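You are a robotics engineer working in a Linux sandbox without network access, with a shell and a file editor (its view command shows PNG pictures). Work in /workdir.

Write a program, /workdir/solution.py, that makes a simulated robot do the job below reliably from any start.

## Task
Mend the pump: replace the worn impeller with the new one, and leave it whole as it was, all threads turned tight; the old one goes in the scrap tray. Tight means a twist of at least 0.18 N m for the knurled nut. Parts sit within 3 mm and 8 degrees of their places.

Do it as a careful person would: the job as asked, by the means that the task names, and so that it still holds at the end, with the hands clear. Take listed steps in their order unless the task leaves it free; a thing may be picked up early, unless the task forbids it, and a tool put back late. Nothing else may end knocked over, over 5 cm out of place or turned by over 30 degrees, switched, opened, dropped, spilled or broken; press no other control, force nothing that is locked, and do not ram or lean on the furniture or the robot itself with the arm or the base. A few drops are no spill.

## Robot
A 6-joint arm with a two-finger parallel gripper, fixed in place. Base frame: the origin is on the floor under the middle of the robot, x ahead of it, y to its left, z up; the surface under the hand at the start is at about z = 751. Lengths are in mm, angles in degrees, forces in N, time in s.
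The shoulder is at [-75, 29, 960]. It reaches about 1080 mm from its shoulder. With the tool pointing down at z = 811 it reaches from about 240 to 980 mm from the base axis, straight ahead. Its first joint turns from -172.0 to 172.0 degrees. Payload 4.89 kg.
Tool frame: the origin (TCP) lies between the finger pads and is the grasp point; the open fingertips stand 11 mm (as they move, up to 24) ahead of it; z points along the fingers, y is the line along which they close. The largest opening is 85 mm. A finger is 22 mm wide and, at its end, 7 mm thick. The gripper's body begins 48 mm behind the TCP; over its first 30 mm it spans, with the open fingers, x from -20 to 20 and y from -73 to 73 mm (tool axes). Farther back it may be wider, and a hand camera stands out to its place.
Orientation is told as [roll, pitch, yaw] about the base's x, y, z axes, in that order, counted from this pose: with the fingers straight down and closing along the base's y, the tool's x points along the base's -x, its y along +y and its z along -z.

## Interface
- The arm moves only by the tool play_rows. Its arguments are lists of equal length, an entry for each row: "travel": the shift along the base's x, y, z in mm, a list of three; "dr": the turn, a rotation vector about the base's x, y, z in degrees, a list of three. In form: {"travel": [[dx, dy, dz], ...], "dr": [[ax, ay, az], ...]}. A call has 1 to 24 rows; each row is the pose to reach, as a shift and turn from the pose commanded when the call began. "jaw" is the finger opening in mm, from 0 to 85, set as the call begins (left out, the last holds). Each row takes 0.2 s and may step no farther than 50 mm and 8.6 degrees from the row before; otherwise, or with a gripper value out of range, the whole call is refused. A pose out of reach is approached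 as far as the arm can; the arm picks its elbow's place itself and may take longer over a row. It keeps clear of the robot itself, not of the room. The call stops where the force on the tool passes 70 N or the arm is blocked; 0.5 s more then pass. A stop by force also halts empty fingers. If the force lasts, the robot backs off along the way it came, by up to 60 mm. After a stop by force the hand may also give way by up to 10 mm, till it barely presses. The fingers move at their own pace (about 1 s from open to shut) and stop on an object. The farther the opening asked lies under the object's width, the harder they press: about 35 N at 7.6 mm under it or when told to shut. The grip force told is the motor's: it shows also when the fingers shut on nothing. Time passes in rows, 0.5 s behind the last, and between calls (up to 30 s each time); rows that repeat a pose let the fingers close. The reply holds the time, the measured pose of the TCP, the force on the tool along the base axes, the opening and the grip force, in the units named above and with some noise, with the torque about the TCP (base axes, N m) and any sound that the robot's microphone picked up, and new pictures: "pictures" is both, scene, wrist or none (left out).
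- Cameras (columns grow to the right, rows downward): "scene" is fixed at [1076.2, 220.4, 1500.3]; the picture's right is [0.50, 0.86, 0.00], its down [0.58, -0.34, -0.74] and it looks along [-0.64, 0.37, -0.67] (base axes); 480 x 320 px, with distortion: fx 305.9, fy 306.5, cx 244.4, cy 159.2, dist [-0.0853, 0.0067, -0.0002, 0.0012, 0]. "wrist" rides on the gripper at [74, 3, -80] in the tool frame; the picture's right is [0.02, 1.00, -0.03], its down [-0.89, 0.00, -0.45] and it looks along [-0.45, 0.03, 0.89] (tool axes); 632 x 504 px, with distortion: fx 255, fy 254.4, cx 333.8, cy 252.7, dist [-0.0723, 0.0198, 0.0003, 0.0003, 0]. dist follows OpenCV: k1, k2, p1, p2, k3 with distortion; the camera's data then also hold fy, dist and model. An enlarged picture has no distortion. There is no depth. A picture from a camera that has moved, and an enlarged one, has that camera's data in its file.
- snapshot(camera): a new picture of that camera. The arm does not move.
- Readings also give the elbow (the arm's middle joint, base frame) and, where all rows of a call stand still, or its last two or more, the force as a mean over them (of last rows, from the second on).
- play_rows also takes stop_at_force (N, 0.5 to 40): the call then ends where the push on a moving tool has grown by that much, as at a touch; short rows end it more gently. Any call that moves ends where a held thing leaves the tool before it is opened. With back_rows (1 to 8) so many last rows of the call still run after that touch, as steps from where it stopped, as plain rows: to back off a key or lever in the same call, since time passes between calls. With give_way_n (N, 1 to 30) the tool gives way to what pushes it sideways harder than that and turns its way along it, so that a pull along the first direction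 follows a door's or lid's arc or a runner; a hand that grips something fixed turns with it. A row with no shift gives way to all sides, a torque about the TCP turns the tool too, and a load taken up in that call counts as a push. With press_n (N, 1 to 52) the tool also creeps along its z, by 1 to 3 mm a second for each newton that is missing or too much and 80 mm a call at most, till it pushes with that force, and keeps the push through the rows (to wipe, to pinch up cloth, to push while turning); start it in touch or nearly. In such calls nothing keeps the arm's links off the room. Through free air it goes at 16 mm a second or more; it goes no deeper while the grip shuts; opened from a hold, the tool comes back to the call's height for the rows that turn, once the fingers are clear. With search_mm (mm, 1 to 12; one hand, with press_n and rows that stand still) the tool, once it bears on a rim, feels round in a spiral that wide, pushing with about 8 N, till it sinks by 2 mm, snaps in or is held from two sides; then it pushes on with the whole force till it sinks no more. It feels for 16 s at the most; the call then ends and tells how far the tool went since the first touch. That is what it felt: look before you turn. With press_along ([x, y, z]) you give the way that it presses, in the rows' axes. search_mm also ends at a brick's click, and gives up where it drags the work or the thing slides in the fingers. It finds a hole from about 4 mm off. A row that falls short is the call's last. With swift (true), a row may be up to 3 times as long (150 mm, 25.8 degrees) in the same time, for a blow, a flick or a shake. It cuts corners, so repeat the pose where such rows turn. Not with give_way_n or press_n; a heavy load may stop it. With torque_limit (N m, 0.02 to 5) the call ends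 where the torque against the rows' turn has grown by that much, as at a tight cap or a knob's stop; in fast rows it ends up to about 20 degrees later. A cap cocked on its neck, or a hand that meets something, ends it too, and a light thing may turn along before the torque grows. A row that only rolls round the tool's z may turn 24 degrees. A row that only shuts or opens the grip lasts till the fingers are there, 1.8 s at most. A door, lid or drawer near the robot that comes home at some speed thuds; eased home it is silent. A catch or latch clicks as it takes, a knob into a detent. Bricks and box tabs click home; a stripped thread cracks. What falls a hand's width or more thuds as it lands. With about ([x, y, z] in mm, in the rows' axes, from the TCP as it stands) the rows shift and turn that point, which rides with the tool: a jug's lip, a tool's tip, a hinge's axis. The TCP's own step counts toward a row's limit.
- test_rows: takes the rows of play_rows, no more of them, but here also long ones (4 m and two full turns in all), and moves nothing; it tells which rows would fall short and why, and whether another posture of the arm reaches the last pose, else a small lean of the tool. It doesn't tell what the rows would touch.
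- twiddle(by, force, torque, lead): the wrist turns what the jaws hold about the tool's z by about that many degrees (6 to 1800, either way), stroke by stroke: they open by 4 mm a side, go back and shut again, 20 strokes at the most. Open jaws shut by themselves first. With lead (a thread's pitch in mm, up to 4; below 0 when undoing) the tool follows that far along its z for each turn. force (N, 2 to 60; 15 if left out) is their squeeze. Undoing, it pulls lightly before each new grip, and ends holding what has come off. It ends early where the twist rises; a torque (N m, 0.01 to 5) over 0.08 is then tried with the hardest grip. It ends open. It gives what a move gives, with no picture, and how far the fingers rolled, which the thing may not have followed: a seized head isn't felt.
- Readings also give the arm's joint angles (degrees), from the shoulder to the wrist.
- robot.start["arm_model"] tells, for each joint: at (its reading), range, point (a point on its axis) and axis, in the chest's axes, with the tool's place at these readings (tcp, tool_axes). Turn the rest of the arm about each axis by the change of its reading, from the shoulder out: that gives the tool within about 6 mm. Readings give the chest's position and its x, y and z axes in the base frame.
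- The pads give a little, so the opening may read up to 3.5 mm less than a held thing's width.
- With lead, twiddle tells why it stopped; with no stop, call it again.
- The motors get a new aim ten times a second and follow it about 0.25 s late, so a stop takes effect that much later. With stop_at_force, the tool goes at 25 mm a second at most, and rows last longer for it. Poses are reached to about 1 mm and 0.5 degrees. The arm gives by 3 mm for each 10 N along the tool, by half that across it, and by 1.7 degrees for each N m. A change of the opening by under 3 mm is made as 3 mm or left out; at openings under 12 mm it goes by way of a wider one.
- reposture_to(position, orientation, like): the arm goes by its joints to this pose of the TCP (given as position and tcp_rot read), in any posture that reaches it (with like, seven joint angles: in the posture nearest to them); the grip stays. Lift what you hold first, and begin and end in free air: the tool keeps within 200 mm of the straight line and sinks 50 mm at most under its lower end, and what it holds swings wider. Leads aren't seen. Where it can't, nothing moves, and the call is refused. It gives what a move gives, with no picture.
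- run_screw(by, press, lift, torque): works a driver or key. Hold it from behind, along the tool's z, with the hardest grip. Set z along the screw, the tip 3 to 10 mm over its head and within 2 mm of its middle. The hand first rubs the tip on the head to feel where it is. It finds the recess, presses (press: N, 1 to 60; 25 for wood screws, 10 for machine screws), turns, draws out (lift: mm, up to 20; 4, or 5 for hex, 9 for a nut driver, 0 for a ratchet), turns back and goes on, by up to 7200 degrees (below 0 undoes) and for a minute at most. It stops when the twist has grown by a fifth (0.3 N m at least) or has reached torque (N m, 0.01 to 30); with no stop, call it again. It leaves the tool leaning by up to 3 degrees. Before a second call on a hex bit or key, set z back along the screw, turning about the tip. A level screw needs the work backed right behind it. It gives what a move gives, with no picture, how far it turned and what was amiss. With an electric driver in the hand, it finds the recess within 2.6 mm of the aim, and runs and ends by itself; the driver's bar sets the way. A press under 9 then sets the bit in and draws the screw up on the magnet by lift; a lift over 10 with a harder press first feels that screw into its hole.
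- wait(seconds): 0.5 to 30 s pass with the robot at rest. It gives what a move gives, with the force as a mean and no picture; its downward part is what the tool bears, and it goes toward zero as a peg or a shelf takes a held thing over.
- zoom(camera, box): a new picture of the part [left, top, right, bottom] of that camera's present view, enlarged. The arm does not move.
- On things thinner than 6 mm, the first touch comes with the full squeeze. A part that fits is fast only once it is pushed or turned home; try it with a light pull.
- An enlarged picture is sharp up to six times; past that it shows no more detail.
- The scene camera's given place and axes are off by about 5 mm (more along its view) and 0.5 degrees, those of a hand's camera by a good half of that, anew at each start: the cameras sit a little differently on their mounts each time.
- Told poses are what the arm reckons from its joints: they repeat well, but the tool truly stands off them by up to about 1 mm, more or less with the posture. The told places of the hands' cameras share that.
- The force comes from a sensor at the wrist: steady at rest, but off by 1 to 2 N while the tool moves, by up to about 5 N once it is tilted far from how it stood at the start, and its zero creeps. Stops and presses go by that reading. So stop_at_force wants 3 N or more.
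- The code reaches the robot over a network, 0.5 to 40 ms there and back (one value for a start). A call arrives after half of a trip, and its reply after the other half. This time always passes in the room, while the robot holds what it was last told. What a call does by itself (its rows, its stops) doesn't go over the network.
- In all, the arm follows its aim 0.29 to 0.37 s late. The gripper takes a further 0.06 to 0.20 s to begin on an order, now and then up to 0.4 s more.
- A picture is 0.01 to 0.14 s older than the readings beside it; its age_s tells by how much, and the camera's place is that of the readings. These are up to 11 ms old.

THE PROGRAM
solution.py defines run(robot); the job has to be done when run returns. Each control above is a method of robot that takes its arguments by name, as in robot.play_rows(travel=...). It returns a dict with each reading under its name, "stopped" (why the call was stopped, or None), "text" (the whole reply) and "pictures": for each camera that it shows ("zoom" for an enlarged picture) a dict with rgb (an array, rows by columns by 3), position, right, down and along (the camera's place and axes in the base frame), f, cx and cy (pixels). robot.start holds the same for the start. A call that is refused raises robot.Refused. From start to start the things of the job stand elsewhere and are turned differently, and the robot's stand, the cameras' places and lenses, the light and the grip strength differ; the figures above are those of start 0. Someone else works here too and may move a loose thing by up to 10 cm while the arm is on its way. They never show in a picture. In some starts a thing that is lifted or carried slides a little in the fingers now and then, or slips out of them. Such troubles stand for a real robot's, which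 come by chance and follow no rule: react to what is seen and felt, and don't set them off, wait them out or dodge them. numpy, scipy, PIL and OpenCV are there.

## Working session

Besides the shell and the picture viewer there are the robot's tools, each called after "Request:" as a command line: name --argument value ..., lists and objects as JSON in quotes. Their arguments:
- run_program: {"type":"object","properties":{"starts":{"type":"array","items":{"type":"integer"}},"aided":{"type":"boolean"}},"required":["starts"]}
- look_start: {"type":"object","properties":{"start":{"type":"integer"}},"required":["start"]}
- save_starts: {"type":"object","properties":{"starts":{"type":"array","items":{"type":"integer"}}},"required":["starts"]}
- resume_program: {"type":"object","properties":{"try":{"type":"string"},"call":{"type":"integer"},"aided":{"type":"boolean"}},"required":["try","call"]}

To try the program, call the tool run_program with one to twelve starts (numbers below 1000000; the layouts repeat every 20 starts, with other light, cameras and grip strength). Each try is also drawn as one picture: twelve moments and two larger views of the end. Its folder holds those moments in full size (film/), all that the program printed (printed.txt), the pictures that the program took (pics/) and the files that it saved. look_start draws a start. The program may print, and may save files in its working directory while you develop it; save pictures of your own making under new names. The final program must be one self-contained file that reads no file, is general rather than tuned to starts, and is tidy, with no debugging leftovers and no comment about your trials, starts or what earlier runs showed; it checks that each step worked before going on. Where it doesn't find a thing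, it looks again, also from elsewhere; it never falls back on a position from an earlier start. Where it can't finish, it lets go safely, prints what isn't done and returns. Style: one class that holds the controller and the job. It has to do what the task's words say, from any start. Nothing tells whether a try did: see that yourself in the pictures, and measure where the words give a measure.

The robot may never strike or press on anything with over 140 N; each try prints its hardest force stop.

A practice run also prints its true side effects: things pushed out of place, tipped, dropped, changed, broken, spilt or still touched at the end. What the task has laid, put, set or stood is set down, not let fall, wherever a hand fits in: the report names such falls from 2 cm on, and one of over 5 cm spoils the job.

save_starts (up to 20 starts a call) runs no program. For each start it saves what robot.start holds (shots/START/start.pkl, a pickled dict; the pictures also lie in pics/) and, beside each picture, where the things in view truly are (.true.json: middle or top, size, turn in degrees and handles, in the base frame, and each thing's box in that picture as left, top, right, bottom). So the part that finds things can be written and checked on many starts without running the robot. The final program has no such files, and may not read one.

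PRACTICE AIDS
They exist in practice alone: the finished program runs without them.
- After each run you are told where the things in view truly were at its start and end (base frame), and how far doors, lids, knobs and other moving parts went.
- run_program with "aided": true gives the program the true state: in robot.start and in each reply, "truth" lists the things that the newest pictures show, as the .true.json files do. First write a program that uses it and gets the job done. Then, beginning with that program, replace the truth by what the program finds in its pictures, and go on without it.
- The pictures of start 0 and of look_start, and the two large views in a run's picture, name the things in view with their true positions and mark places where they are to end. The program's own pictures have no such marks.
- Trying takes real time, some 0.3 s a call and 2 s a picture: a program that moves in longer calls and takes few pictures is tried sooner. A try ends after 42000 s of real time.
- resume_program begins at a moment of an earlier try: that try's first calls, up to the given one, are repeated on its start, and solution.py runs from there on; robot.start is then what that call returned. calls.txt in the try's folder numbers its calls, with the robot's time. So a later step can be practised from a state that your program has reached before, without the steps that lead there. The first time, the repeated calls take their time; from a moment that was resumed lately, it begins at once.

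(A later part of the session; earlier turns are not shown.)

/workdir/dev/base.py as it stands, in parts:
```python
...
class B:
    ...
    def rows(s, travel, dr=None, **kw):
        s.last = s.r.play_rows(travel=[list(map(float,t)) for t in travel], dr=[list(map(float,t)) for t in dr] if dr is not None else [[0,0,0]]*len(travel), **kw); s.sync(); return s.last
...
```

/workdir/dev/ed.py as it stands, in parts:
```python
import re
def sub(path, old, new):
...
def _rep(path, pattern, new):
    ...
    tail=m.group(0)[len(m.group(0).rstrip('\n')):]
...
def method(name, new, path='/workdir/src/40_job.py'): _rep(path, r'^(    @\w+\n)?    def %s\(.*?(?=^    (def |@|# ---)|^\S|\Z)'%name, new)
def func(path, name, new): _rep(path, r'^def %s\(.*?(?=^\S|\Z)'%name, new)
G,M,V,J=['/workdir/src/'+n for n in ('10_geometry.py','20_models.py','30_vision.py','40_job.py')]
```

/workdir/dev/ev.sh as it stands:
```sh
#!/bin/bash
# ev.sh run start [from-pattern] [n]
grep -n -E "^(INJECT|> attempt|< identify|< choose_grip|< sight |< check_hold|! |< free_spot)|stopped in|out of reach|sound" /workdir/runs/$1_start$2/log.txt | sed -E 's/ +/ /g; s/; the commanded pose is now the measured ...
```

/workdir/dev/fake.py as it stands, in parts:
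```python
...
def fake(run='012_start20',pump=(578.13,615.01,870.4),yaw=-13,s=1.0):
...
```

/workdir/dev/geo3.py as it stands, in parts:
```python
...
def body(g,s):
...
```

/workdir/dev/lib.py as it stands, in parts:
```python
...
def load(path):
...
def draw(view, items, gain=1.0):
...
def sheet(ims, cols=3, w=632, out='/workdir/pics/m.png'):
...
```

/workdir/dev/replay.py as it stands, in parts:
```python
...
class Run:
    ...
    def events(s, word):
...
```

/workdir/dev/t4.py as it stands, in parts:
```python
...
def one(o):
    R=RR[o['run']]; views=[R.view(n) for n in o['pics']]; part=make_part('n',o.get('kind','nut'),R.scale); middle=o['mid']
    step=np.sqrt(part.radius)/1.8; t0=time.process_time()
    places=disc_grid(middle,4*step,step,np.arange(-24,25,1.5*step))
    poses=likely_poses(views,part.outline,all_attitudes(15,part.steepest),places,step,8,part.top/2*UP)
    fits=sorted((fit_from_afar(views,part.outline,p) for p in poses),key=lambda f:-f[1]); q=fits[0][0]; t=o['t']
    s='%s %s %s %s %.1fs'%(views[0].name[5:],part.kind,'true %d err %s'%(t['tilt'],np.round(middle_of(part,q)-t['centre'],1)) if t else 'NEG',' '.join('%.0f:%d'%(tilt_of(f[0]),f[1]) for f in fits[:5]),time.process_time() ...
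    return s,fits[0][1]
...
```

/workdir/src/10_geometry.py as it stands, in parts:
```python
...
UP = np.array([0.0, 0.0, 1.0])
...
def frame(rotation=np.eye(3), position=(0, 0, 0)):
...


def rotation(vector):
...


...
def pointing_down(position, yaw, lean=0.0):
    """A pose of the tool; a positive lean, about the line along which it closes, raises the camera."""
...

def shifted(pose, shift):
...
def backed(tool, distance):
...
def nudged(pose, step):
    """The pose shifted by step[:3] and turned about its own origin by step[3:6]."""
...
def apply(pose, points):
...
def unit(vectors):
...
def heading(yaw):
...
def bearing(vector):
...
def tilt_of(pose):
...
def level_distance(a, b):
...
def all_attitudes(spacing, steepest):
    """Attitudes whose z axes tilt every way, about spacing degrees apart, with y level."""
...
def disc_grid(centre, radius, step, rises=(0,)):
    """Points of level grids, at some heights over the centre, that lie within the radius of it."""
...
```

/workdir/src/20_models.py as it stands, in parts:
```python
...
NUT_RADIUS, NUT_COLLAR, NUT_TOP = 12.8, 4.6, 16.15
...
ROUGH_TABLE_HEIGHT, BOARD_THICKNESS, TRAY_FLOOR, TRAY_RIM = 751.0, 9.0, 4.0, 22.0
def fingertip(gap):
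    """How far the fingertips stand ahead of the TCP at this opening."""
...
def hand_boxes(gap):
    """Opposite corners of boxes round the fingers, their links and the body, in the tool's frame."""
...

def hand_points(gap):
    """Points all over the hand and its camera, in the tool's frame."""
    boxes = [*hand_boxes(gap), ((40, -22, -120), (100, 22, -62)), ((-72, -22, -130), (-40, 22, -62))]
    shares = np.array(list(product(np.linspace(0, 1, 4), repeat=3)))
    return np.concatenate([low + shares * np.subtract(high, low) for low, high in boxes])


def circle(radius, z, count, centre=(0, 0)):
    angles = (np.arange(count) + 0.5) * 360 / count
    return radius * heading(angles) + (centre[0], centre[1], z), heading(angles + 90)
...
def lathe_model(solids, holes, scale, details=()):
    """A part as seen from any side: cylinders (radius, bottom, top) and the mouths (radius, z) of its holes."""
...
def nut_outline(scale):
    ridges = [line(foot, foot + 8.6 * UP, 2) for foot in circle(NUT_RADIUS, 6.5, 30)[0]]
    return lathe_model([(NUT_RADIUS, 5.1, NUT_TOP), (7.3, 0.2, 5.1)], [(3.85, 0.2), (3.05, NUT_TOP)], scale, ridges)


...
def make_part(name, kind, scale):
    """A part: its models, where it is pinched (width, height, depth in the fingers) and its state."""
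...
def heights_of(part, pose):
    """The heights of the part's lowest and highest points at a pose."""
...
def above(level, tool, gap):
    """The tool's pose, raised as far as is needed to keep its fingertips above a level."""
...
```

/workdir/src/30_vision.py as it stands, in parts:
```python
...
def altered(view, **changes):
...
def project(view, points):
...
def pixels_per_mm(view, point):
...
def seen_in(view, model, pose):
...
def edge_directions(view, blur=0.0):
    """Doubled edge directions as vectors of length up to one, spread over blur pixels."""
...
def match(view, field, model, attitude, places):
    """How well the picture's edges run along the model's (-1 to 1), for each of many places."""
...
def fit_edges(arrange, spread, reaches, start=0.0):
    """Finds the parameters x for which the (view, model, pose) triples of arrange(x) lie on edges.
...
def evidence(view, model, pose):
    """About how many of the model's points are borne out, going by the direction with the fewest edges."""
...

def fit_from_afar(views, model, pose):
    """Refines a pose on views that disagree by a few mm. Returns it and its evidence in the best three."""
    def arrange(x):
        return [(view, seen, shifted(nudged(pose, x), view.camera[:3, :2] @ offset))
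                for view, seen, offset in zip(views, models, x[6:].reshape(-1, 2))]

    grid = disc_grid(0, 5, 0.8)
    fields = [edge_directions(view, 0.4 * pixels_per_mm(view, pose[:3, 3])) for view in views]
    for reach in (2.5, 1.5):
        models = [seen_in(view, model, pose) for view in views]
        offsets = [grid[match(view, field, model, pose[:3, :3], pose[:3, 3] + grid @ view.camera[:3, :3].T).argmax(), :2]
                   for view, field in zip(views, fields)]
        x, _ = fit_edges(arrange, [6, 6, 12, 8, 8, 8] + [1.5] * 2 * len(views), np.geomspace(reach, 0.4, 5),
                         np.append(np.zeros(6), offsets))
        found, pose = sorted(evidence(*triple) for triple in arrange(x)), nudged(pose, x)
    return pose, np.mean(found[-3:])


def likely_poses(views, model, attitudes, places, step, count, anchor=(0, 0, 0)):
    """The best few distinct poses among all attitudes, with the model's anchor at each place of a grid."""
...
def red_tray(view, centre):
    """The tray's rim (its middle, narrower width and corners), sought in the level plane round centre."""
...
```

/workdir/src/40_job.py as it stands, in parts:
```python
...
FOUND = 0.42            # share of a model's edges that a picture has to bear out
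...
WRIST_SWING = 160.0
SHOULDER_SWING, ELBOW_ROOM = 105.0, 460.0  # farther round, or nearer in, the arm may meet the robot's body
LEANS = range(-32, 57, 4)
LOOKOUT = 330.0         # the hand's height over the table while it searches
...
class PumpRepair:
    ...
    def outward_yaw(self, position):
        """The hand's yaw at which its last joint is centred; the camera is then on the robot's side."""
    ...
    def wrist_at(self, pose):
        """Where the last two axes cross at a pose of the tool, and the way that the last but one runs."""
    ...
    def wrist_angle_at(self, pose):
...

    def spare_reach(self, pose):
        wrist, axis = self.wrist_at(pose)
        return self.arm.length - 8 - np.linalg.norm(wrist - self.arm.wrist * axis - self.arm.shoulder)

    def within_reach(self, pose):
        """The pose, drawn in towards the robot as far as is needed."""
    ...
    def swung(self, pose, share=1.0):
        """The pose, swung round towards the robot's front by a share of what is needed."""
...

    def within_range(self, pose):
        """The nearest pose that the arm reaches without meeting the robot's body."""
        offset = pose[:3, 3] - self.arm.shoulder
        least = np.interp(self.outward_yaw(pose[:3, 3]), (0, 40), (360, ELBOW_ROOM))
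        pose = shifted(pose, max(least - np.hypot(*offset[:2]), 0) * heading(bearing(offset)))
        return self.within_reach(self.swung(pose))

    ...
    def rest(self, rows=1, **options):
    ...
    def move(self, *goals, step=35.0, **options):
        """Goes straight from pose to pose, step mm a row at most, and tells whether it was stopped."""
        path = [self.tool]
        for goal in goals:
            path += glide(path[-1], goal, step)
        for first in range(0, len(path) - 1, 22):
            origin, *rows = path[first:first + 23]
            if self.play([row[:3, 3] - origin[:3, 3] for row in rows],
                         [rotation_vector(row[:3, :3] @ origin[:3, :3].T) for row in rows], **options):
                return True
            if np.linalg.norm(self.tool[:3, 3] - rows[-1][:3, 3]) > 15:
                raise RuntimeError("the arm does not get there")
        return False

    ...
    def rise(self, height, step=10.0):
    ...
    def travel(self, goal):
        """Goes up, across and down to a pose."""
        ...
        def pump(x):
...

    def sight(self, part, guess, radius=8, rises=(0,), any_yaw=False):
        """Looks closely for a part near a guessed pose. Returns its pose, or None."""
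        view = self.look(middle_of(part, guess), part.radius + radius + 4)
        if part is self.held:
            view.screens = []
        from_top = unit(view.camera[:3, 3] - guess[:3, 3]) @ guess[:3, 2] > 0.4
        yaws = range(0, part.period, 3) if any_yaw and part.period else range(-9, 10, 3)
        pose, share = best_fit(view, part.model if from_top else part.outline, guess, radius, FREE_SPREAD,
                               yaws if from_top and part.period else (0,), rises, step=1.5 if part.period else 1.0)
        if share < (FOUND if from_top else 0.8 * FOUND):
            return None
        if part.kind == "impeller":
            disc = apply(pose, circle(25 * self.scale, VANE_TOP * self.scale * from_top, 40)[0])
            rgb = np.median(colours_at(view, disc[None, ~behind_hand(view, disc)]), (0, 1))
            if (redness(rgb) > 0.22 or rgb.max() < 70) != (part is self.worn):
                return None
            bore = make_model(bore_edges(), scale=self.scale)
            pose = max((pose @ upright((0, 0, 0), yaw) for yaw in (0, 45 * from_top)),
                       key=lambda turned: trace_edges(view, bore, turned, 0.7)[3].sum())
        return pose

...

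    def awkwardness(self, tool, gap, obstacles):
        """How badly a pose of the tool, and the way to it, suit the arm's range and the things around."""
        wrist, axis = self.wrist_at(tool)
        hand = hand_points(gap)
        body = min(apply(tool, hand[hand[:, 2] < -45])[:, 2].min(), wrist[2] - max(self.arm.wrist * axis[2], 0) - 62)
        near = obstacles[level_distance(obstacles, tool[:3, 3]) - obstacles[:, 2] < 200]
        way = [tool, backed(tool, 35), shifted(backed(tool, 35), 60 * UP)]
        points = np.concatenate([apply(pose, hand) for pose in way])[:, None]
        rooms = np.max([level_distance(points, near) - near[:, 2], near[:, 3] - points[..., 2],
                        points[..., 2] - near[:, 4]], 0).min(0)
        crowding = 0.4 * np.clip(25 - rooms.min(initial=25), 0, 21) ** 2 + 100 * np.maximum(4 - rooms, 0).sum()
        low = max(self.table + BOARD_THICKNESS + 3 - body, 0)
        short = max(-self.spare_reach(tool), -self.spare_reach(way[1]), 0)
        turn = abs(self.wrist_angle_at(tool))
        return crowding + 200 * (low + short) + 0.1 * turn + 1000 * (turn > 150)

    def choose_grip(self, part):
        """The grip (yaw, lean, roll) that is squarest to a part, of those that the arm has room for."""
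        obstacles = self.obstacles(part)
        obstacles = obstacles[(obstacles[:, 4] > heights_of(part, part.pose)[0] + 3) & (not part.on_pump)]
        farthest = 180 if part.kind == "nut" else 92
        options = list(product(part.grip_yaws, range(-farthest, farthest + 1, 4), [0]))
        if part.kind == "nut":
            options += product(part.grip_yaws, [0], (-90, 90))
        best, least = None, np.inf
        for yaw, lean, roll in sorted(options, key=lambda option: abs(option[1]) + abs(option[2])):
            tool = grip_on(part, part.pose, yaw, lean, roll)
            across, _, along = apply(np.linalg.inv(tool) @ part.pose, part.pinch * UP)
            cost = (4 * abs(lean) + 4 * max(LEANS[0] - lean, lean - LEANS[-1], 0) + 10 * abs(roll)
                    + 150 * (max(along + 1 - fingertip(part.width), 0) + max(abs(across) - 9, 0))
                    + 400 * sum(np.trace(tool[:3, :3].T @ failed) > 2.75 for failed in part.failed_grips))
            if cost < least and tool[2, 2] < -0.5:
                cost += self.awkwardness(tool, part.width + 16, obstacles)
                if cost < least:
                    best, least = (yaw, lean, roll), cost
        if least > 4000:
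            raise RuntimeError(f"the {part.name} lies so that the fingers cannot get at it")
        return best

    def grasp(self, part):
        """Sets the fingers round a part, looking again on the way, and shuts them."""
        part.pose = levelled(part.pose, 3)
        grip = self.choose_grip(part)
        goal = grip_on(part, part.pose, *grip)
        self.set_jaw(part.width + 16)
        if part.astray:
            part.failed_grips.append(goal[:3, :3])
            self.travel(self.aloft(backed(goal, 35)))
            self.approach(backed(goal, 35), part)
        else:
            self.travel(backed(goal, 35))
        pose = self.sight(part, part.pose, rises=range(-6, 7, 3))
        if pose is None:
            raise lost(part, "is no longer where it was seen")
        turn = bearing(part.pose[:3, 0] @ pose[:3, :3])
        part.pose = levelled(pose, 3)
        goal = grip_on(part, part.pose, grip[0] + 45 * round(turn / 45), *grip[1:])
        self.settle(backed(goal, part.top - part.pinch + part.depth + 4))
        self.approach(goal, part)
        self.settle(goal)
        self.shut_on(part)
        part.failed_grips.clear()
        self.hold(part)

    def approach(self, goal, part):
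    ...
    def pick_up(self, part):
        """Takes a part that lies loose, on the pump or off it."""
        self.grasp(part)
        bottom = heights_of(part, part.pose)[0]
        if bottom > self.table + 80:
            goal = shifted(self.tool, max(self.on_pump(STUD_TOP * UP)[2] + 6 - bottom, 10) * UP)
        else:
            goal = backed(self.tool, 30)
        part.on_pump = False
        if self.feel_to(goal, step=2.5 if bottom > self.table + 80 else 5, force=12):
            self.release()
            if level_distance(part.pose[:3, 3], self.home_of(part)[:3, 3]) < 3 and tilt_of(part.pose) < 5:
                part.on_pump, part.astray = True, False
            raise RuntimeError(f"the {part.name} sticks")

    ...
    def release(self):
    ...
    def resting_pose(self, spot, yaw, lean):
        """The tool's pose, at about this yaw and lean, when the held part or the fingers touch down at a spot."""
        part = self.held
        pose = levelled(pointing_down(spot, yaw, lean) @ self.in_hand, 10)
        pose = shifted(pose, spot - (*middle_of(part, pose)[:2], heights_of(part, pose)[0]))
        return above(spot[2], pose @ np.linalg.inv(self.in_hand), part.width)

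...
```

```bash
cd /workdir && dev/ev.sh 017 55 INJECT 16 200| grep -v "! \(pick_up\|retrieve\)"; dev/ev.sh 017 55 "INJECT ('new" 14 200| grep -v "! \(pick_up\|retrieve\)"; echo; dev/ev.sh 017 56 "INJECT ('third" 22 330| grep -v "! \(pick_up\|retrieve\)"; echo;  dev/ev.sh 017 52 INJECT 32 200| grep -v "! \(retrieve\)"
```

```text
316:INJECT ('third nut', 'take') 14
317:! set_down the third nut slipped out of the fingers
349:< identify third nut [605.62 453.05 912.96] yaw 132.4 tilt 179.5 ERR [-0.39 -0.03 5.03] yaw -0.0 tilt 180
353:< choose_grip (210, 120, 0)
361:< sight third nut [607.77 444.64 908.86] yaw 132.2 tilt 179.1 ERR [ 1.86 -8.47 0.93] yaw 0.0 tilt 180
366:! grasp the third nut is not between the fingers
400:< identify third nut [605.18 462.26 913.12] yaw -179.9 tilt 178.8 ERR [-0.77 0.08 5.19] yaw -0.0 tilt 180
404:< choose_grip (75, -120, 0)
412:< sight third nut [607.11 459.13 913.44] yaw 179.4 tilt 179.1 ERR [ 1.2 -2.96 5.5 ] yaw -0.0 tilt 180
422:< free_spot [355.96 375.08 754.39]
427: c286 t 484.8 10 [ -0.6 0.1 -19.8] [-0.3 0.2 -0. ] {'stop_at_force': 5} -> [343.2, 367.9, 785.5] [0.2, -32.3, 29.8] j 6.8 F [0.0, 1.4, -0.6] gap 27.0 38.5 stopped in row 5: the force on the tool c
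458:< identify third nut [357.07 373.1 775.09] yaw 20.5 tilt 89.6 ERR [-0.2 0.58 7.16] yaw 0.0 tilt 90
462:< choose_grip (15, -44, 0)
471:< sight third nut [359.87 372.88 772.64] yaw -141.8 tilt 90.6 ERR [2.59 0.37 4.55] yaw 0.0 tilt 90
625:INJECT ('new impeller', 'fit') 47
657:< identify new impeller None 
724:< identify new impeller None 
764:< sight new impeller [840.39 527.23 795.7 ] yaw 115.4 tilt 142.4 ERR [ 1.41 -0.21 -0.84] yaw 8.4 tilt 142
765:< identify new impeller [840.39 527.23 795.7 ] yaw 115.4 tilt 142.4 ERR [ 1.41 -0.21 -0.84] yaw 8.4 tilt 142
769:< choose_grip (45, -92, 0)
778:< sight new impeller [841.39 528.28 796.3 ] yaw 115.4 tilt 142.5 ERR [-0.54 -1.12 -0.26] yaw 7.4 tilt 142
784:! grasp the new impeller is not between the fingers
863:< identify new impeller None 
946:< identify new impeller None 
973:< identify new impeller None 
995:< identify new impeller None 

365:INJECT ('third nut', 'take') 3
366:! set_down the third nut slipped out of the fingers
398:< identify third nut None 
420:< identify third nut None 
447:< identify third nut [ 556.2 -236.67 776.17] yaw 78.9 tilt 179.4 ERR [-0.77 -1.76 5.6 ] yaw 0.0 tilt 180
451:< choose_grip (195, 136, 0)
460:< sight third nut [ 557.37 -235.92 770.98] yaw 77.3 tilt 179.3 ERR [ 0.47 -0.91 0.42] yaw 0.0 tilt 180
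469:< free_spot [ 396.7 -325.57 744.38]
474: c314 t 524.0 10 [ -0. -0.5 -19.5] [-0.1 0.3 0. ] {'stop_at_force': 5} -> [397.1, -345.4, 766.4] [0.4, 56.1, -89.7] j 11.0 F [0.0, 1.9, -0.3] gap 26.8 44.0 stopped in row 7: the force on the tool changed by as much as was asked; the commanded pose now lies on the row's line, as far along as the tool got
505:< identify third nut [ 399.59 -331.99 758.34] yaw 16.0 tilt 89.7 ERR [ 1.15 -0.45 2.38] yaw 0.0 tilt 90
509:< choose_grip (345, -40, 0)
518:< sight third nut [ 397.81 -329.24 762.28] yaw -30.8 tilt 90.9 ERR [-0.7 2.31 6.15] yaw -0.0 tilt 90
525: c344 t 579.9 22 [108.5 137.8 228.9] [ 44.9 -40.3 -96.1] -> [501.5, -144.8, 1028.5] [0.1, 0.5, -25.3] j -9.6 F [-0.1, 0.0, -0.3] gap 0.0 32.5 heard: thud | stopped in row 22: the held thing left the tool
526:! free_spot the third nut slipped out of the fingers
570:< identify third nut None 
597:< identify third nut [378.05 -83.35 760.59] yaw -93.6 tilt 90.2 ERR [ 0.13 -0.09 4.56] yaw -0.0 tilt 90
601:< choose_grip (345, -40, 0)
603: c385 t 659.6 22 [ -18.2 32.7 -116.2] [ 60.2 -16.9 -143.3] -> [409.8, -96.9, 961.9] [-7.7, 42.9, 168.6] j 127.5 F [-0.3, -1.6, 1.1] gap 43.6 0.0 out of reach, approached as far as the arm can: row 22 (row 22: the arm would meet the robot's body; short by 4.0 mm and 6.0 degrees)
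604: c386 t 660.5 2 [-1.5 2.4 -8.9] [ 5. -6.6 -12.6] -> [409.7, -96.9, 961.9] [-7.6, 42.8, 168.7] j 127.4 F [-0.3, -2.3, 1.1] gap 43.6 0.0 out of reach, approached as far as the arm can: row 1 (row 1: the arm would meet the robot's body; short by 5.0 mm and 8.0 degrees)
605: c387 t 661.4 22 [-43.2 13.4 -86.6] [ 3.7 -4.9 -9.3] {'stop_at_force': 5} -> [409.3, -96.7, 961.2] [-7.6, 42.8, 168.7] j 127.4 F [-0.1, -1.7, 1.0] gap 43.6 0.0 out of reach, approached as far as the arm can: row 1 (row 1: the arm would meet the robot's body; short by 4.0 mm and 0.0 degrees)
606:! grasp the arm does not get there

259:INJECT ('second nut', 'take') 20
260:! set_down the second nut slipped out of the fingers
292:< identify second nut None 
324:< identify second nut [516.41 388.87 776.48] yaw -79.9 tilt 179.8 ERR [-0.59 -0.1 3.25] yaw -0.0 tilt 180
328:< choose_grip (15, 140, 0)
337:< sight second nut [515.89 385.13 774.79] yaw -81.8 tilt 178.8 ERR [-1.02 -4.02 1.56] yaw 0.0 tilt 180
340: c227 t 382.6 1 [0. 0. 0.] [0. 0. 0.] {'jaw': 0} -> [514.7, 375.3, 786.6] [-0.7, -39.0, 83.9] j -67.5 F [2.1, 1.3, 1.9] gap 0.0 25.3 stopped in row 1: the held thing left the tool
341:! grasp the arm was stopped (stopped in row 1: the held thing left the tool)
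342:! pick_up the arm was stopped (stopped in row 1: the held thing left the tool)
376:< identify second nut [517.86 403.11 776.18] yaw -78.4 tilt 179.5 
380:< choose_grip (330, 140, 0)
389:< sight second nut None 
390:! grasp the second nut is no longer where it was seen
391:! pick_up the second nut is no longer where it was seen
424:< identify second nut [420.94 400.53 775.91] yaw 128.3 tilt 179.8 ERR [-0.08 -0.45 2.69] yaw -0.0 tilt 180
428:< choose_grip (315, -132, 0)
437:< sight second nut [422.54 400.33 777.73] yaw 128.1 tilt 179.4 ERR [ 1.61 -0.73 4.5 ] yaw 0.0 tilt 180
446:< free_spot [640.31 444.48 756.61]
451: c285 t 494.9 10 [ -0.3 -0.2 -19.8] [-0. 0.2 -0.1] {'stop_at_force': 5} -> [625.7, 436.7, 791.6] [0.0, -32.6, 29.7] j -2.9 F [0.1, -0.7, 7.9] gap 0.0 20.9 stopped in row 6: the force on the tool c
452:! set_down the second nut slipped out of the fingers
486:< identify second nut [644.87 442.9 773.19] yaw -90.4 tilt 90.2 ERR [-0.66 -0.64 4.17] yaw -0.0 tilt 90
490:< choose_grip (15, -60, 0)
499:< sight second nut [645.04 442.36 771.73] yaw -142.0 tilt 92.6 ERR [-0.54 -1.1 2.36] yaw -0.0 tilt 90
508:< free_spot [644.31 440.48 756.61]
514: c321 t 557.9 10 [ 0. -0.7 -19.8] [-0.1 0. 0.2] {'stop_at_force': 5} -> [631.1, 434.9, 786.1] [0.0, -32.2, 30.2] j -3.8 F [1.4, 0.5, 2.4] gap 25.2 30.1 stopped in row 7: the force on the tool chan
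545:< identify second nut [642.97 440.27 758.62] yaw -152.6 tilt 0.3 ERR [ 0.01 -0.7 1.85] yaw -0.0 tilt 0
546:> attempt take off nut 3 
551:< free_spot [628.31 360.48 756.61]
610:INJECT ('third nut', 'take') 59
```

```bash
cd /workdir && python3 - <<'EOF'
exec(open('dev/ed.py').read())
func(V,'fit_from_afar','''
def fit_from_afar(views, model, pose):
    """Refines a pose on views that disagree by a few mm. Returns it and its evidence in the best three."""
    def arrange(x):
        return [(view, seen, shifted(nudged(pose, x), view.camera[:3, :3] @ offset))
                for view, seen, offset in zip(views, models, x[6:].reshape(-1, 3))]

    grid = disc_grid(0, 5, 0.8)
    fields = [edge_directions(view, 0.4 * pixels_per_mm(view, pose[:3, 3])) for view in views]
    for reach in (2.5, 1.5):
        models = [seen_in(view, model, pose) for view in views]
        offsets = [grid[match(view, field, model, pose[:3, :3], pose[:3, 3] + grid @ view.camera[:3, :3].T).argmax()]
                   for view, field in zip(views, fields)]
        x, _ = fit_edges(arrange, [6, 6, 12, 8, 8, 8] + [1, 1, 15] * len(views), np.geomspace(reach, 0.4, 5),
                         np.append(np.zeros(6), offsets))
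        found, pose = sorted(evidence(*triple) for triple in arrange(x)), nudged(pose, x)
    return pose, np.mean(found[-3:])
''')
EOF
python3 dev/mkset.py 017; python3 dev/t4.py 017 | grep -E "true|neg" | cut -c1-62 | paste - - | column -t -s$'\t'
```

```text
100 66bash: column: command not found
```

```bash
cd /workdir && python3 dev/t4.py 017 | grep -E "true|neg" | sed 's/true //; s/err //; s/  */ /g' | cut -c1-50 | paste - - -
```

```text
41 #10 impeller 0 [-0.2 0.1 -1.9] 0:52 0:52 0:50 1	41 #31 nut 90 [-3.9 -2.7 12.2] 91:65 90:47 82:32 8	41 #38 nut 90 [-3.9 -2.5 10.7] 91:64 89:45 89:44 8
41 #49 nut 90 [-8.5 -1.1 9.5] 89:49 90:46 83:35 79	41 #56 nut 90 [-0.2 -1. -2.1] 92:60 85:49 91:47 90	41 #74 nut 90 [-3.2 -1.6 5.8] 91:63 91:62 85:50 92
43 #10 impeller 0 [ 0.3 -0.8 3.2] 0:46 0:45 0:43 1	43 #19 nut 90 [-2.6 -2.3 9.7] 89:72 81:58 104:47 1	43 #38 nut 0 [-0.5 -2. 7.3] 2:45 1:44 2:43 2:43 0:
43 #75 nut 90 [ 0. -1.1 11. ] 89:47 90:42 166:18 6	43 #85 nut 180 [-2. -2.6 9.2] 179:59 179:58 179:57	43 #98 nut 90 [-0.2 -2.1 5.2] 91:56 91:56 88:38 88
43 #104 nut 0 [-0. -2.1 7.9] 1:48 1:48 1:47 1:47 2	43 #125 impeller 9 [ 0.1 -1.2 4.4] 9:48 171:37 171	44 #10 impeller 0 [ 0.7 -0.9 -2.9] 0:52 0:52 0:51 
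44 #19 nut 0 [-1.9 1.8 8.3] 1:48 1:48 1:47 1:47 1:	44 #30 nut 0 [-1.6 0.5 5.9] 1:44 1:43 0:43 0:42 3:	44 #51 impeller 9 [-0.1 0.8 2.5] 9:50 9:49 171:34 
44 #69 impeller 8 [-0.4 0.9 2.4] 8:51 8:50 172:38 	47 #10 impeller 0 [-0.1 -1.1 1.3] 0:48 0:44 180:33	47 #27 nut 180 [-1.2 -2.5 8.3] 179:57 179:57 179:5
47 #34 nut 90 [-1. -2.2 8.9] 90:66 89:42 63:14 64:	47 #51 cover 0 [ 1.7 -12. 3. ] 0:33 0:33 4:11 7:8 	47 #70 impeller 18 [-0. -0.7 2.4] 17:44 163:29 159
48 #10 impeller 0 [ 2.7 0.8 -3.4] 1:45 180:32 179:	48 #24 nut 180 [ 0.1 -1.1 4.3] 180:61 180:60 180:6	49 #10 impeller 0 [-0.9 -0.2 3.3] 1:41 1:40 1:40 1
49 #60 nut 0 [-0.4 1.8 5.9] 1:50 1:50 1:50 1:50 2:	49 #83 impeller 5 [-0.8 0.3 4.2] 5:46 167:22 162:1	49 #112 impeller 18 [-1.1 -0.5 2.5] 18:40 18:40 18
51 #10 impeller 0 [ 2.6 -0.1 -2.9] 1:54 1:54 180:4	51 #34 nut 0 [ 0.4 -0.8 4.2] 1:46 1:46 1:45 1:45 1	51 #44 nut 0 [ 4.4 2.5 -7.4] 3:43 0:43 1:39 27:14 
51 #61 impeller 9 [ 1.3 0.6 -1.6] 9:54 9:54 171:39	51 #79 impeller 8 [ 1.6 -0.3 1. ] 8:53 8:53 8:52 1	52 #10 impeller 0 [ 0.6 -0.1 -0.5] 0:53 0:52 0:51 
52 #29 nut 180 [-3.5 -1.7 9.6] 179:60 179:59 179:5	52 #41 nut 180 [-1.5 -1.9 7.9] 178:56 179:55 179:5	52 #48 nut 90 [-2.7 -1. 8. ] 90:63 91:53 96:40 32:
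52 #55 nut 0 [-1.8 -1.8 5.9] 0:54 1:53 1:53 1:53 1	52 #62 nut 0 [-0.5 -1.8 3.7] 1:51 1:50 1:48 1:48 1	52 #74 cover 14 [ 1.6 -10.5 1.5] 14:40 14:38 15:18
52 #86 impeller 9 [-0.2 -0.6 1. ] 10:53 10:52 9:50	53 #10 impeller 0 [ 1.3 0.1 -0.9] 0:52 0:52 180:37	53 #27 nut 0 [-1.3 -1.7 6.9] 1:51 1:51 1:50 179:39
53 #65 cover 0 [10.7 -6.4 -4.2] 0:38 0:37 4:13 12:	53 #74 impeller 22 [ 2.9 -2.6 -2.8] 168:28 15:26 1	55 #10 impeller 0 [ 2.2 0.4 -3.2] 0:46 180:35 180:
55 #27 nut 180 [-2. -1. 9.7] 179:61 179:61 179:60 	55 #40 nut 90 [-2.6 -0.9 15.5] 89:54 90:54 103:35 	55 #84 impeller 142 [ 1.7 -0.1 -1.3] 142:29 142:29
55 #115 impeller 142 [ 0.3 -0.6 -0.3] 138:13 138:1	56 #10 impeller 0 [ 0.7 -0.9 -1. ] 0:62 0:62 0:61 	56 #18 nut 0 [-0.8 0.9 4.9] 1:47 1:47 1:46 1:45 1:
56 #41 nut 180 [-0.6 -0.5 4.9] 179:50 179:48 2:29 	56 #48 nut 90 [-0.8 2.2 11.4] 89:62 91:47 90:46 83	56 #61 nut 90 [-1. 2.8 12.4] 90:62 90:51 90:51 164
56 #88 nut 0 [-0.3 1.4 5. ] 0:52 0:52 0:51 0:51 0:	56 #102 impeller 8 [ 1.3 -0.6 -1.6] 8:54 8:54 172:	56 #110 impeller 0 [ 0.8 -1.8 -3.6] 1:62 1:61 1:61
56 #125 impeller 8 [ 1.4 0.1 -1.1] 7:54 7:53 7:53 	57 #10 impeller 0 [ 0.9 0.2 -0.8] 0:49 0:49 180:33	57 #25 nut 180 [-2.1 -1.1 6.3] 179:54 179:54 179:5
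57 #32 nut 90 [-3.7 -1.4 9.7] 90:55 92:53 90:42 96	57 #39 nut 0 [-1.1 0.2 3.7] 0:48 0:48 1:48 16:24 3	57 #57 impeller 8 [ 0.5 0.2 -2.1] 8:52 8:50 172:37
neg [61.85 21.85 17.15 16.41 14.85 13.55 12.56 12.		
```

```bash
cd /workdir && python3 - <<'EOF'
exec(open('dev/ed.py').read())
sub(V,'''        return [(view, seen, shifted(nudged(pose, x), view.camera[:3, :3] @ offset))
                for view, seen, offset in zip(views, models, x[6:].reshape(-1, 3))]
''','''        return [(view, altered(seen, points=seen.points * (1 + x[6]), solids=seen.solids * (1 + x[6])),
                 shifted(nudged(pose, x), view.camera[:3, :2] @ offset))
                for view, seen, offset in zip(views, models, x[7:].reshape(-1, 2))]
''')
sub(V,"[6, 6, 12, 8, 8, 8] + [1, 1, 15] * len(views)","[6, 6, 20, 8, 8, 8, 0.02] + [1, 1] * len(views)")
sub(V,"np.append(np.zeros(6), offsets))","np.append(np.zeros(7), np.array(offsets)[:, :2]))")
EOF
python3 dev/t4.py 017 | grep -E "true|neg" | sed 's/true //; s/err //; s/  */ /g; s/impeller/imp/' | cut -c1-40 | paste - - - -
```

```text
41 #10 imp 0 [-0.8 -0.2 -0.2] 0:54 0:53 	41 #31 nut 90 [-0.1 0.2 0.6] 90:66 90:64	41 #38 nut 90 [-0.4 0.1 0.2] 90:67 89:47	41 #49 nut 90 [-0.2 0. 1. ] 90:62 90:49 
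41 #56 nut 90 [-1. -0.9 0.5] 92:54 92:52	41 #74 nut 90 [-0.7 -0.8 0.8] 90:61 92:5	43 #10 imp 0 [1.3 0.3 0.2] 0:45 0:45 0:4	43 #19 nut 90 [-0.2 0.4 0.5] 89:74 79:55
43 #38 nut 0 [ 1.8 -0.5 -0. ] 1:47 1:46 	43 #75 nut 90 [ 1.5 0.3 -0.8] 90:68 90:4	43 #85 nut 180 [ 0.2 -0. 0.9] 180:58 179	43 #98 nut 90 [ 0.5 0. -0.4] 92:55 91:55
43 #104 nut 0 [0.8 0.7 0.2] 1:49 0:49 1:	43 #125 imp 9 [ 0.9 -0. 0.5] 9:48 9:45 1	44 #10 imp 0 [ 0. 0.2 -0.1] 0:53 0:52 0:	44 #19 nut 0 [0.2 0.2 0.6] 1:50 1:48 1:4
44 #30 nut 0 [ 1.1 0.1 -3.2] 1:45 1:45 1	44 #51 imp 9 [0.6 0.3 0.2] 9:51 9:49 171	44 #69 imp 8 [ 0.3 0.5 -0.1] 8:50 8:50 1	47 #10 imp 0 [ 0.5 -0.4 -0.7] 0:47 0:46 
47 #27 nut 180 [ 0.5 -0.4 0.3] 179:58 17	47 #34 nut 90 [ 0.5 -0.5 0.2] 90:70 90:4	47 #51 cover 0 [ 2.3 -10.9 -0.7] 0:33 0:	47 #70 imp 18 [ 0.3 -0.1 0. ] 17:43 163:
48 #10 imp 0 [1.4 0.1 0.3] 1:47 180:33 1	48 #24 nut 180 [ 1.6 -0.3 0.5] 180:61 17	49 #10 imp 0 [-1.1 -0.9 1.6] 1:41 1:40 1	49 #60 nut 0 [-0.6 -0.4 -0. ] 1:50 1:50 
49 #83 imp 5 [-0.9 -0.9 0.8] 5:45 167:17	49 #112 imp 18 [-1. -0.9 0.8] 18:40 18:3	51 #10 imp 0 [ 1.8 -0.8 0.4] 1:54 1:54 6	51 #34 nut 0 [ 1.2 -0.7 0.4] 1:46 1:45 1
51 #44 nut 0 [ 1. -0.4 0.4] 1:42 1:40 3:	51 #61 imp 9 [0.8 0.1 0.5] 9:54 9:54 170	51 #79 imp 8 [ 1.6 -0.3 0.6] 8:53 8:53 7	52 #10 imp 0 [ 0.2 -0.3 0.3] 0:52 0:51 0
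52 #29 nut 180 [-0.2 0.1 -0.7] 179:58 18	52 #41 nut 180 [ 0.2 -0.3 -0.7] 180:56 1	52 #48 nut 90 [-0.3 -0.4 -1. ] 90:65 91:	52 #55 nut 0 [ 0.3 -0.4 -1.2] 1:55 1:54 
52 #62 nut 0 [ 0.5 -0.7 -0.5] 0:51 0:51 	52 #74 cover 14 [ 2.7 -9.1 -3.3] 14:36 1	52 #86 imp 9 [-0. -0.4 0.4] 10:52 10:52 	53 #10 imp 0 [ 0.8 -0.4 0.3] 0:52 0:52 1
53 #27 nut 0 [ 0.2 -0.3 1. ] 2:52 1:51 1	53 #65 cover 0 [ 8.5 -7.1 0.2] 0:37 7:21	53 #74 imp 22 [-0.4 -0.8 4.6] 16:27 150:	55 #10 imp 0 [ 0.8 -0.5 1.1] 0:47 180:35
55 #27 nut 180 [0.1 0.2 2. ] 180:60 180:	55 #40 nut 90 [-0.1 0.7 2.9] 90:63 90:60	55 #84 imp 142 [ 1.2 -0.4 -0.1] 142:29 1	55 #115 imp 142 [ 0.1 -0.7 -0.1] 138:13 
56 #10 imp 0 [ 0. -0.4 1. ] 0:61 0:61 0:	56 #18 nut 0 [0.4 0. 0.7] 1:48 1:47 1:47	56 #41 nut 180 [ 0.5 -0.8 0.4] 180:48 18	56 #48 nut 90 [ 1.2 -0.7 0.6] 90:64 86:5
56 #61 nut 90 [ 0.5 -0.2 0.5] 90:61 90:5	56 #88 nut 0 [0.1 0. 1.2] 0:52 0:52 0:51	56 #102 imp 8 [ 0.4 -0.1 0.7] 8:52 9:51 	56 #110 imp 0 [-0.1 -0.4 0.2] 1:60 1:60 
56 #125 imp 8 [0.9 0.5 0.6] 7:53 7:53 8:	57 #10 imp 0 [-0. -0.4 1.1] 0:49 0:47 18	57 #25 nut 180 [-0.2 -0. 0.4] 179:55 179	57 #32 nut 90 [ 0.1 -0.4 0.7] 90:55 92:5
57 #39 nut 0 [0.2 0.4 0.6] 0:48 1:48 0:4	57 #57 imp 8 [-0.1 -0.5 0.3] 8:53 8:52 1	neg [60.05 23.87 16.14 15.29 15.09 15.06	
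```

```bash
cd /workdir && cat > dev/t9.py <<'EOF'
exec(open('/workdir/dev/replay.py').read())
from multiprocessing import Pool
cv2.setNumThreads(1)
S=[o for o in pickle.load(open('/workdir/dev/set017.pkl','rb')) if o['t'] and o['kind']=='nut']; RR={d:Run(d) for d in {o['run'] for o in S}}
def one(o):
    R=RR[o['run']]; views=[R.view(n) for n in o['pics']]; part=make_part('n','nut',R.scale); step=2
    poses=likely_poses(views,part.outline,all_attitudes(15,180),disc_grid(np.array(o['t']['centre']),3,1,(-2,0,2)),1,5,part.top/2*UP)
    q=max((fit_from_afar(views,part.outline,p) for p in poses),key=lambda f:f[1])[0]
    def mk(p): 
        m=lathe_model([(12.8,5.1,NUT_TOP),(7.3,.2,5.1)],[(3.85,.2),(3.05,NUT_TOP)],1); P=m.points.copy(); r=np.hypot(P[:,0],P[:,1]); z=P[:,2].copy()
        for r0,d in zip((12.8,7.3,3.85,3.05),p[:4]): P[np.abs(r-r0)<.01,:2]*=1+d/r0
        for z0,d in zip((5.1,.2),p[4:]): P[np.abs(z-z0)<.01,2]+=d
        return altered(m,points=P*R.scale,solids=np.array([(0,0,12.8+p[0],5.1+p[4],NUT_TOP),(0,0,7.3+p[1],.2+p[5],5.1+p[4])])*R.scale)
    x,sh=fit_edges(lambda x:[(v,mk(x[6:12]),shifted(nudged(q,x),v.camera[:3,:2]@s)) for v,s in zip(views,x[12:].reshape(-1,2))],[3,3,6,4,4,4]+[.6]*6+[.7]*8,(1.2,1,.8,.6,.5,.4,.4))
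    return o['t']['tilt'],R.scale,x[6:12],views[0].name
with Pool(2) as P: res=P.map(one,S)
for r in sorted(res,key=lambda r:r[:2]): print(*r)
EOF
python3 dev/t9.py | paste - - | sed 's/start//g'
```

```text
0 0.9865 [ 0.08  0.    0.   -0.15 -0.27  0.  ] 51 #34	0 0.9865 [ 0.01  0.    0.   -0.05 -0.33  0.  ] 51 #44
0 1.0046 [ 0.03  0.    0.    0.   -0.39  0.  ] 57 #39	0 1.0192 [ 0.12  0.    0.    0.03 -0.44  0.  ] 52 #55
0 1.0192 [ 0.1   0.    0.    0.08 -0.38  0.  ] 52 #62	0 1.057 [ 0.14  0.    0.    0.07 -0.48  0.  ] 44 #19
0 1.057 [ 0.29  0.    0.   -0.01 -0.14  0.  ] 44 #30	0 1.0608 [ 0.04  0.    0.    0.07 -0.39  0.  ] 56 #18
0 1.0608 [ 0.05  0.    0.    0.01 -0.36  0.  ] 56 #88	0 1.0712 [ 0.15  0.    0.    0.02 -0.75  0.  ] 49 #60
0 1.0983 [ 0.11  0.    0.    0.11 -0.3   0.  ] 53 #27	0 1.1274 [ 0.16  0.    0.   -0.06 -0.32  0.  ] 43 #38
0 1.1274 [ 0.13  0.    0.   -0.05 -0.4   0.  ] 43 #104	90 1.0046 [-0.03  0.25  0.12  0.01 -0.53 -0.39] 57 #32
90 1.0192 [ 0.01  0.31  0.21  0.01 -0.54 -0.45] 52 #48	90 1.0608 [-0.08  0.27  0.13 -0.03 -0.52 -0.39] 56 #48
90 1.0608 [-0.07  0.11  0.12  0.26 -0.49 -0.38] 56 #61	90 1.0615 [-0.08  0.2   0.13 -0.03 -0.58 -0.42] 41 #31
90 1.0615 [-0.07  0.21  0.1  -0.03 -0.57 -0.43] 41 #38	90 1.0615 [-0.06  0.21  0.16 -0.02 -0.59 -0.43] 41 #49
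90 1.0615 [-0.07  0.25  0.18 -0.05 -0.64 -0.51] 41 #56	90 1.0615 [-0.    0.31  0.21 -0.12 -0.66 -0.55] 41 #74
90 1.1065 [-0.13  0.17  0.25 -0.   -0.54 -0.46] 55 #40	90 1.1274 [ 0.01  0.24  0.32  0.   -0.65 -0.58] 43 #19
90 1.1274 [ 0.05  0.27  0.14  0.03 -0.61 -0.54] 43 #75	90 1.1274 [-0.09  0.28  0.2   0.22 -0.61 -0.47] 43 #98
90 1.1316 [ 0.01  0.31  0.15  0.07 -0.51 -0.42] 47 #34	180 1.0046 [ 0.07  0.35 -0.01  0.   -0.26 -0.24] 57 #25
180 1.0192 [ 0.15  0.37  0.01  0.   -0.16 -0.18] 52 #29	180 1.0192 [ 0.14  0.38  0.01  0.   -0.25 -0.19] 52 #41
180 1.0608 [ 0.06  0.33  0.07  0.   -0.09 -0.09] 56 #41	180 1.0953 [ 0.03  0.33  0.    0.   -0.24 -0.17] 48 #24
180 1.1065 [ 0.12  0.29 -0.08  0.   -0.16 -0.15] 55 #27	180 1.1274 [ 0.16  0.38  0.1   0.   -0.2  -0.06] 43 #85
180 1.1316 [ 0.16  0.38  0.08  0.   -0.3  -0.2 ] 47 #27	
```

```bash
cd /workdir && python3 - <<'EOF'
exec(open('dev/ed.py').read())
sub(M,"""    return lathe_model([(NUT_RADIUS, 5.1, NUT_TOP), (7.3, 0.2, 5.1)], [(3.85, 0.2), (3.05, NUT_TOP)], scale, ridges)""",
"""    solids = [(NUT_RADIUS, NUT_COLLAR, NUT_TOP), (7.6, 0, NUT_COLLAR)]
    return lathe_model(solids, [(4.0, 0), (3.05, NUT_TOP)], scale, ridges)""")
func(M,'hand_points','''
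def hand_points(gap):
    """Points all over the hand, its camera and the space that its fingertips shut on, in the tool's frame."""
    tip = fingertip(gap)
    boxes = [*hand_boxes(gap), ((40, -22, -120), (100, 22, -62)), ((-72, -22, -130), (-40, 22, -62)),
             ((-10, -0.35 * gap, tip - 20), (10, 0.35 * gap, tip))]
    shares = np.array(list(product(np.linspace(0, 1, 4), repeat=3)))
    return np.concatenate([low + shares * np.subtract(high, low) for low, high in boxes])
''')
func(M,'grip_on','''
def grip_on(part, pose, yaw, lean=0.0, roll=0.0, aside=0.0):
    """The tool's pose when it pinches a part; yaw, lean and roll count in the part's frame."""
    turned = frame(rotation(yaw * UP) @ rotation((roll, 0, 0)), part.pinch * UP) @ pointing_down((0, 0, 0), 0, lean)
    grip = turned @ frame(position=(aside, 0, part.depth - fingertip(part.width)))
    if part.kind != "nut":
        grip = above(part.pinch - part.depth, grip, part.width)
    return above(heights_of(part, pose)[0] + 2, pose @ grip, part.width)
''')
method('spare_reach','''
    def forearm_end(self, pose):
        wrist, axis = self.wrist_at(pose)
        return wrist - self.arm.wrist * axis

    def spare_reach(self, pose):
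        return self.arm.length - 8 - np.linalg.norm(self.forearm_end(pose) - self.arm.shoulder)

    def spare_room(self, pose):
        """How much nearer the hand may come before the elbow meets the robot's body."""
        end = self.forearm_end(pose)
        return level_distance(end, self.arm.shoulder) - np.interp(self.outward_yaw(end), (0, 40), ELBOW_ROOM)
''')
method('within_range','''
    def within_range(self, pose):
        """The nearest pose that the arm reaches without meeting the robot's body."""
        outward = heading(bearing(pose[:3, 3] - self.arm.shoulder))
        return self.within_reach(self.swung(shifted(pose, max(-self.spare_room(pose), 0) * outward)))
''')
sub(J,"SHOULDER_SWING, ELBOW_ROOM = 105.0, 460.0  # farther round, or nearer in, the arm may meet the robot's body\n","SHOULDER_SWING, ELBOW_ROOM = 105.0, (270, 365)  # farther round, or nearer in, the arm may meet the robot's body\n")
sub(J,'''            if np.linalg.norm(self.tool[:3, 3] - rows[-1][:3, 3]) > 15:''','''            if "out of reach" in self.reading["text"] and np.linalg.norm(self.tool[:3, 3] - rows[-1][:3, 3]) > 15:''')
method('awkwardness','''
    def awkwardness(self, tool, gap, obstacles):
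        """How badly a pose of the tool, and the way to it, suit the arm's range and the things around."""
        hand, floor = hand_points(gap), self.table + BOARD_THICKNESS
        near = obstacles[level_distance(obstacles, tool[:3, 3]) - obstacles[:, 2] < 200]
        way = [tool, backed(tool, 35), shifted(backed(tool, 35), 60 * UP)]
        points = np.concatenate([apply(pose, hand) for pose in way])[:, None]
        rooms = np.max([level_distance(points, near) - near[:, 2], near[:, 3] - points[..., 2],
                        points[..., 2] - near[:, 4]], 0).min(0)
        crowding = 0.4 * np.clip(25 - rooms.min(initial=25), 0, 21) ** 2 + 150 * np.maximum(3 - rooms, 0).sum()
        low = (max(floor + 3 - apply(tool, hand[hand[:, 2] < -45])[:, 2].min(), 0)
               + max(floor + 75 - self.forearm_end(tool)[2], 0))
        short = max(-self.spare_reach(tool), -self.spare_reach(way[1]), 0)
        turn = abs(self.wrist_angle_at(tool))
        return crowding + 200 * (low + short) + 5 * max(-self.spare_room(tool), 0) + 0.1 * turn + 1000 * (turn > 150)
''')
method('choose_grip','''
    def choose_grip(self, part):
        """The grip (yaw, lean, roll, aside) that is squarest to a part, of those that the arm has room for."""
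        obstacles = self.obstacles(part)
        obstacles = obstacles[(obstacles[:, 4] > heights_of(part, part.pose)[0] + 3) & (not part.on_pump)]
        if part.kind == "nut" and part.astray:
            options = [*product(part.grip_yaws, range(-176, 181, 4), [0], (0, -6, 6)),
                       *product(part.grip_yaws, [0], (-90, 90), (0, -6, 6))]
        else:
            options = product(part.grip_yaws, range(-92, 93, 4), [0], [0])
        best, least = None, np.inf
        for yaw, lean, roll, aside in sorted(options, key=lambda option: np.abs(option[1:]).sum()):
            tool = grip_on(part, part.pose, yaw, lean, roll, aside)
            across, _, along = apply(np.linalg.inv(tool) @ part.pose, part.pinch * UP)
            cost = (4 * abs(lean) + 4 * max(LEANS[0] - lean, lean - LEANS[-1], 0) + 10 * abs(roll) + 15 * abs(aside)
                    + 150 * (max(along + 2 - fingertip(part.width), 0) + max(abs(across) - 8, 0))
                    + 400 * sum(np.trace(tool[:3, :3].T @ failed) > 2.75 for failed in part.failed_grips))
            if cost < least and tool[2, 2] < -0.5:
                cost += self.awkwardness(tool, part.width + 16, obstacles)
                if cost < least:
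                    best, least = (yaw, lean, roll, aside), cost
        if least > 5000:
            raise RuntimeError(f"the {part.name} lies so that the fingers cannot get at it")
        return best
''')
sub(J,'''        if share < (FOUND if from_top else 0.8 * FOUND):
            return None
''','''        if share < (FOUND if from_top else 0.8 * FOUND):
            return None
        if not len(rises):
            ray = unit(pose[:3, 3] - view.camera[:3, 3])
            pose = shifted(pose, (guess[:3, 3] - pose[:3, 3]) @ ray * ray)
''')
s=open(J).read()
s=s.replace("if not len(rises):\n            ray","if keep_range:\n            ray").replace("def sight(self, part, guess, radius=8, rises=(0,), any_yaw=False):","def sight(self, part, guess, radius=8, rises=(0,), any_yaw=False, keep_range=False):")
s=s.replace('''            self.approach(backed(goal, 35), part)
        else:
            self.travel(backed(goal, 35))
        pose = self.sight(part, part.pose, rises=range(-6, 7, 3))
''','''            self.approach(backed(goal, 35), part)
        else:
            self.travel(backed(goal, 35))
        tumbled = tilt_of(part.pose) > 30
        pose = self.sight(part, part.pose, 4 if tumbled else 8, rises=np.linspace(-3, 3, 5), keep_range=tumbled)
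''')
s=s.replace("@ self.in_hand, 10)\n","@ self.in_hand, 3 if part.astray else 10)\n")
s=s.replace('''                break
        self.release()
        self.rise(40)
''','''                break
        self.rest(10, press_n=3, press_along=[0, 0, -1])
        self.release()
        self.rise(40)
''').replace("tries=8","tries=12")
open(J,'w').write(s)
EOF
cat > dev/t10.py <<'EOF'
exec(open('/workdir/dev/replay.py').read()); exec(open('/workdir/dev/fake.py').read())
S={(o['run'][-2:],o['pics'][0]):o for o in pickle.load(open('/workdir/dev/set017.pkl','rb'))}; ims=[]
for key in (('41',31),('41',38),('43',19),('48',24),('56',61),('47',27),('52',29),('43',85)):
    o=S[key]; R=Run(o['run']); views=[R.view(n) for n in o['pics']]; j=fake(o['run'][-11:],R.pump[:3,3],bearing(R.pump[:3,0]),R.scale); part=j.nuts[0]
    poses=likely_poses(views,part.outline,all_attitudes(15,180),disc_grid(np.array(o['t']['centre']),3,1,(-2,0,2)),1,5,part.top/2*UP)
    part.pose=max((fit_from_afar(views,part.outline,p) for p in poses),key=lambda f:f[1])[0]; part.on_pump=False; part.astray=True
    n=[n for n,l in R.events('find_tray')][0]; j.tray=red_tray(R.view(n),np.append(R.pump[:2,3],R.table+31))
    if key[0] not in ('43','48'): j.parts=[p for p in j.parts if p is part or p.kind!='nut']
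    t=time.time()
    src=open('/workdir/src/40_job.py').read()
    try: g=j.choose_grip(part)
    except RuntimeError as e: print(key,e); g=(0,180,0,0)
    tool=grip_on(part,part.pose,*g); ob=j.obstacles(part); ob=ob[ob[:,4]>heights_of(part,part.pose)[0]+3]
    print(key,g,'tilt',round(180-tilt_of(tool)),'awk',round(j.awkwardness(tool,part.width+16,ob)),'reach',round(j.spare_reach(tool)),'room',round(j.spare_room(tool)),'%.1fs'%(time.time()-t))
    v=views[3]; im=draw(v,[],1.2); H=hand_points(part.width+16)
    for p in project(v,apply(tool,H[(H[:,2]>fingertip(part.width+16)-1)])): cv2.circle(im,tuple(np.round(p).astype(int)),3,(0,255,0),-1)
    ims.append(im)
sheet(ims,4,400)
EOF
python3 dev/t10.py
```

```text
('41', 31) (120, 76, 0, -6) tilt 59 awk 425 reach 468 room 2 4.0s
('41', 38) (135, 80, 0, -6) tilt 47 awk 525 reach 454 room 17 4.3s
('43', 19) (30, -88, 0, -6) tilt 26 awk 432 reach 61 room 355 1.4s
('48', 24) the n0 lies so that the fingers cannot get at it
('48', 24) (0, 180, 0, 0) tilt 1 awk 10373 reach -9 room 457 4.0s
('56', 61) (195, 96, 0, 0) tilt 16 awk 11 reach 535 room -2 0.8s
('47', 27) (330, 120, 0, 0) tilt 59 awk 77 reach 377 room 78 0.5s
('52', 29) (330, -132, 0, 0) tilt 49 awk 0 reach 82 room 388 0.7s
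('43', 85) (330, 180, 0, 0) tilt 1 awk 182 reach 80 room 335 2.1s
```

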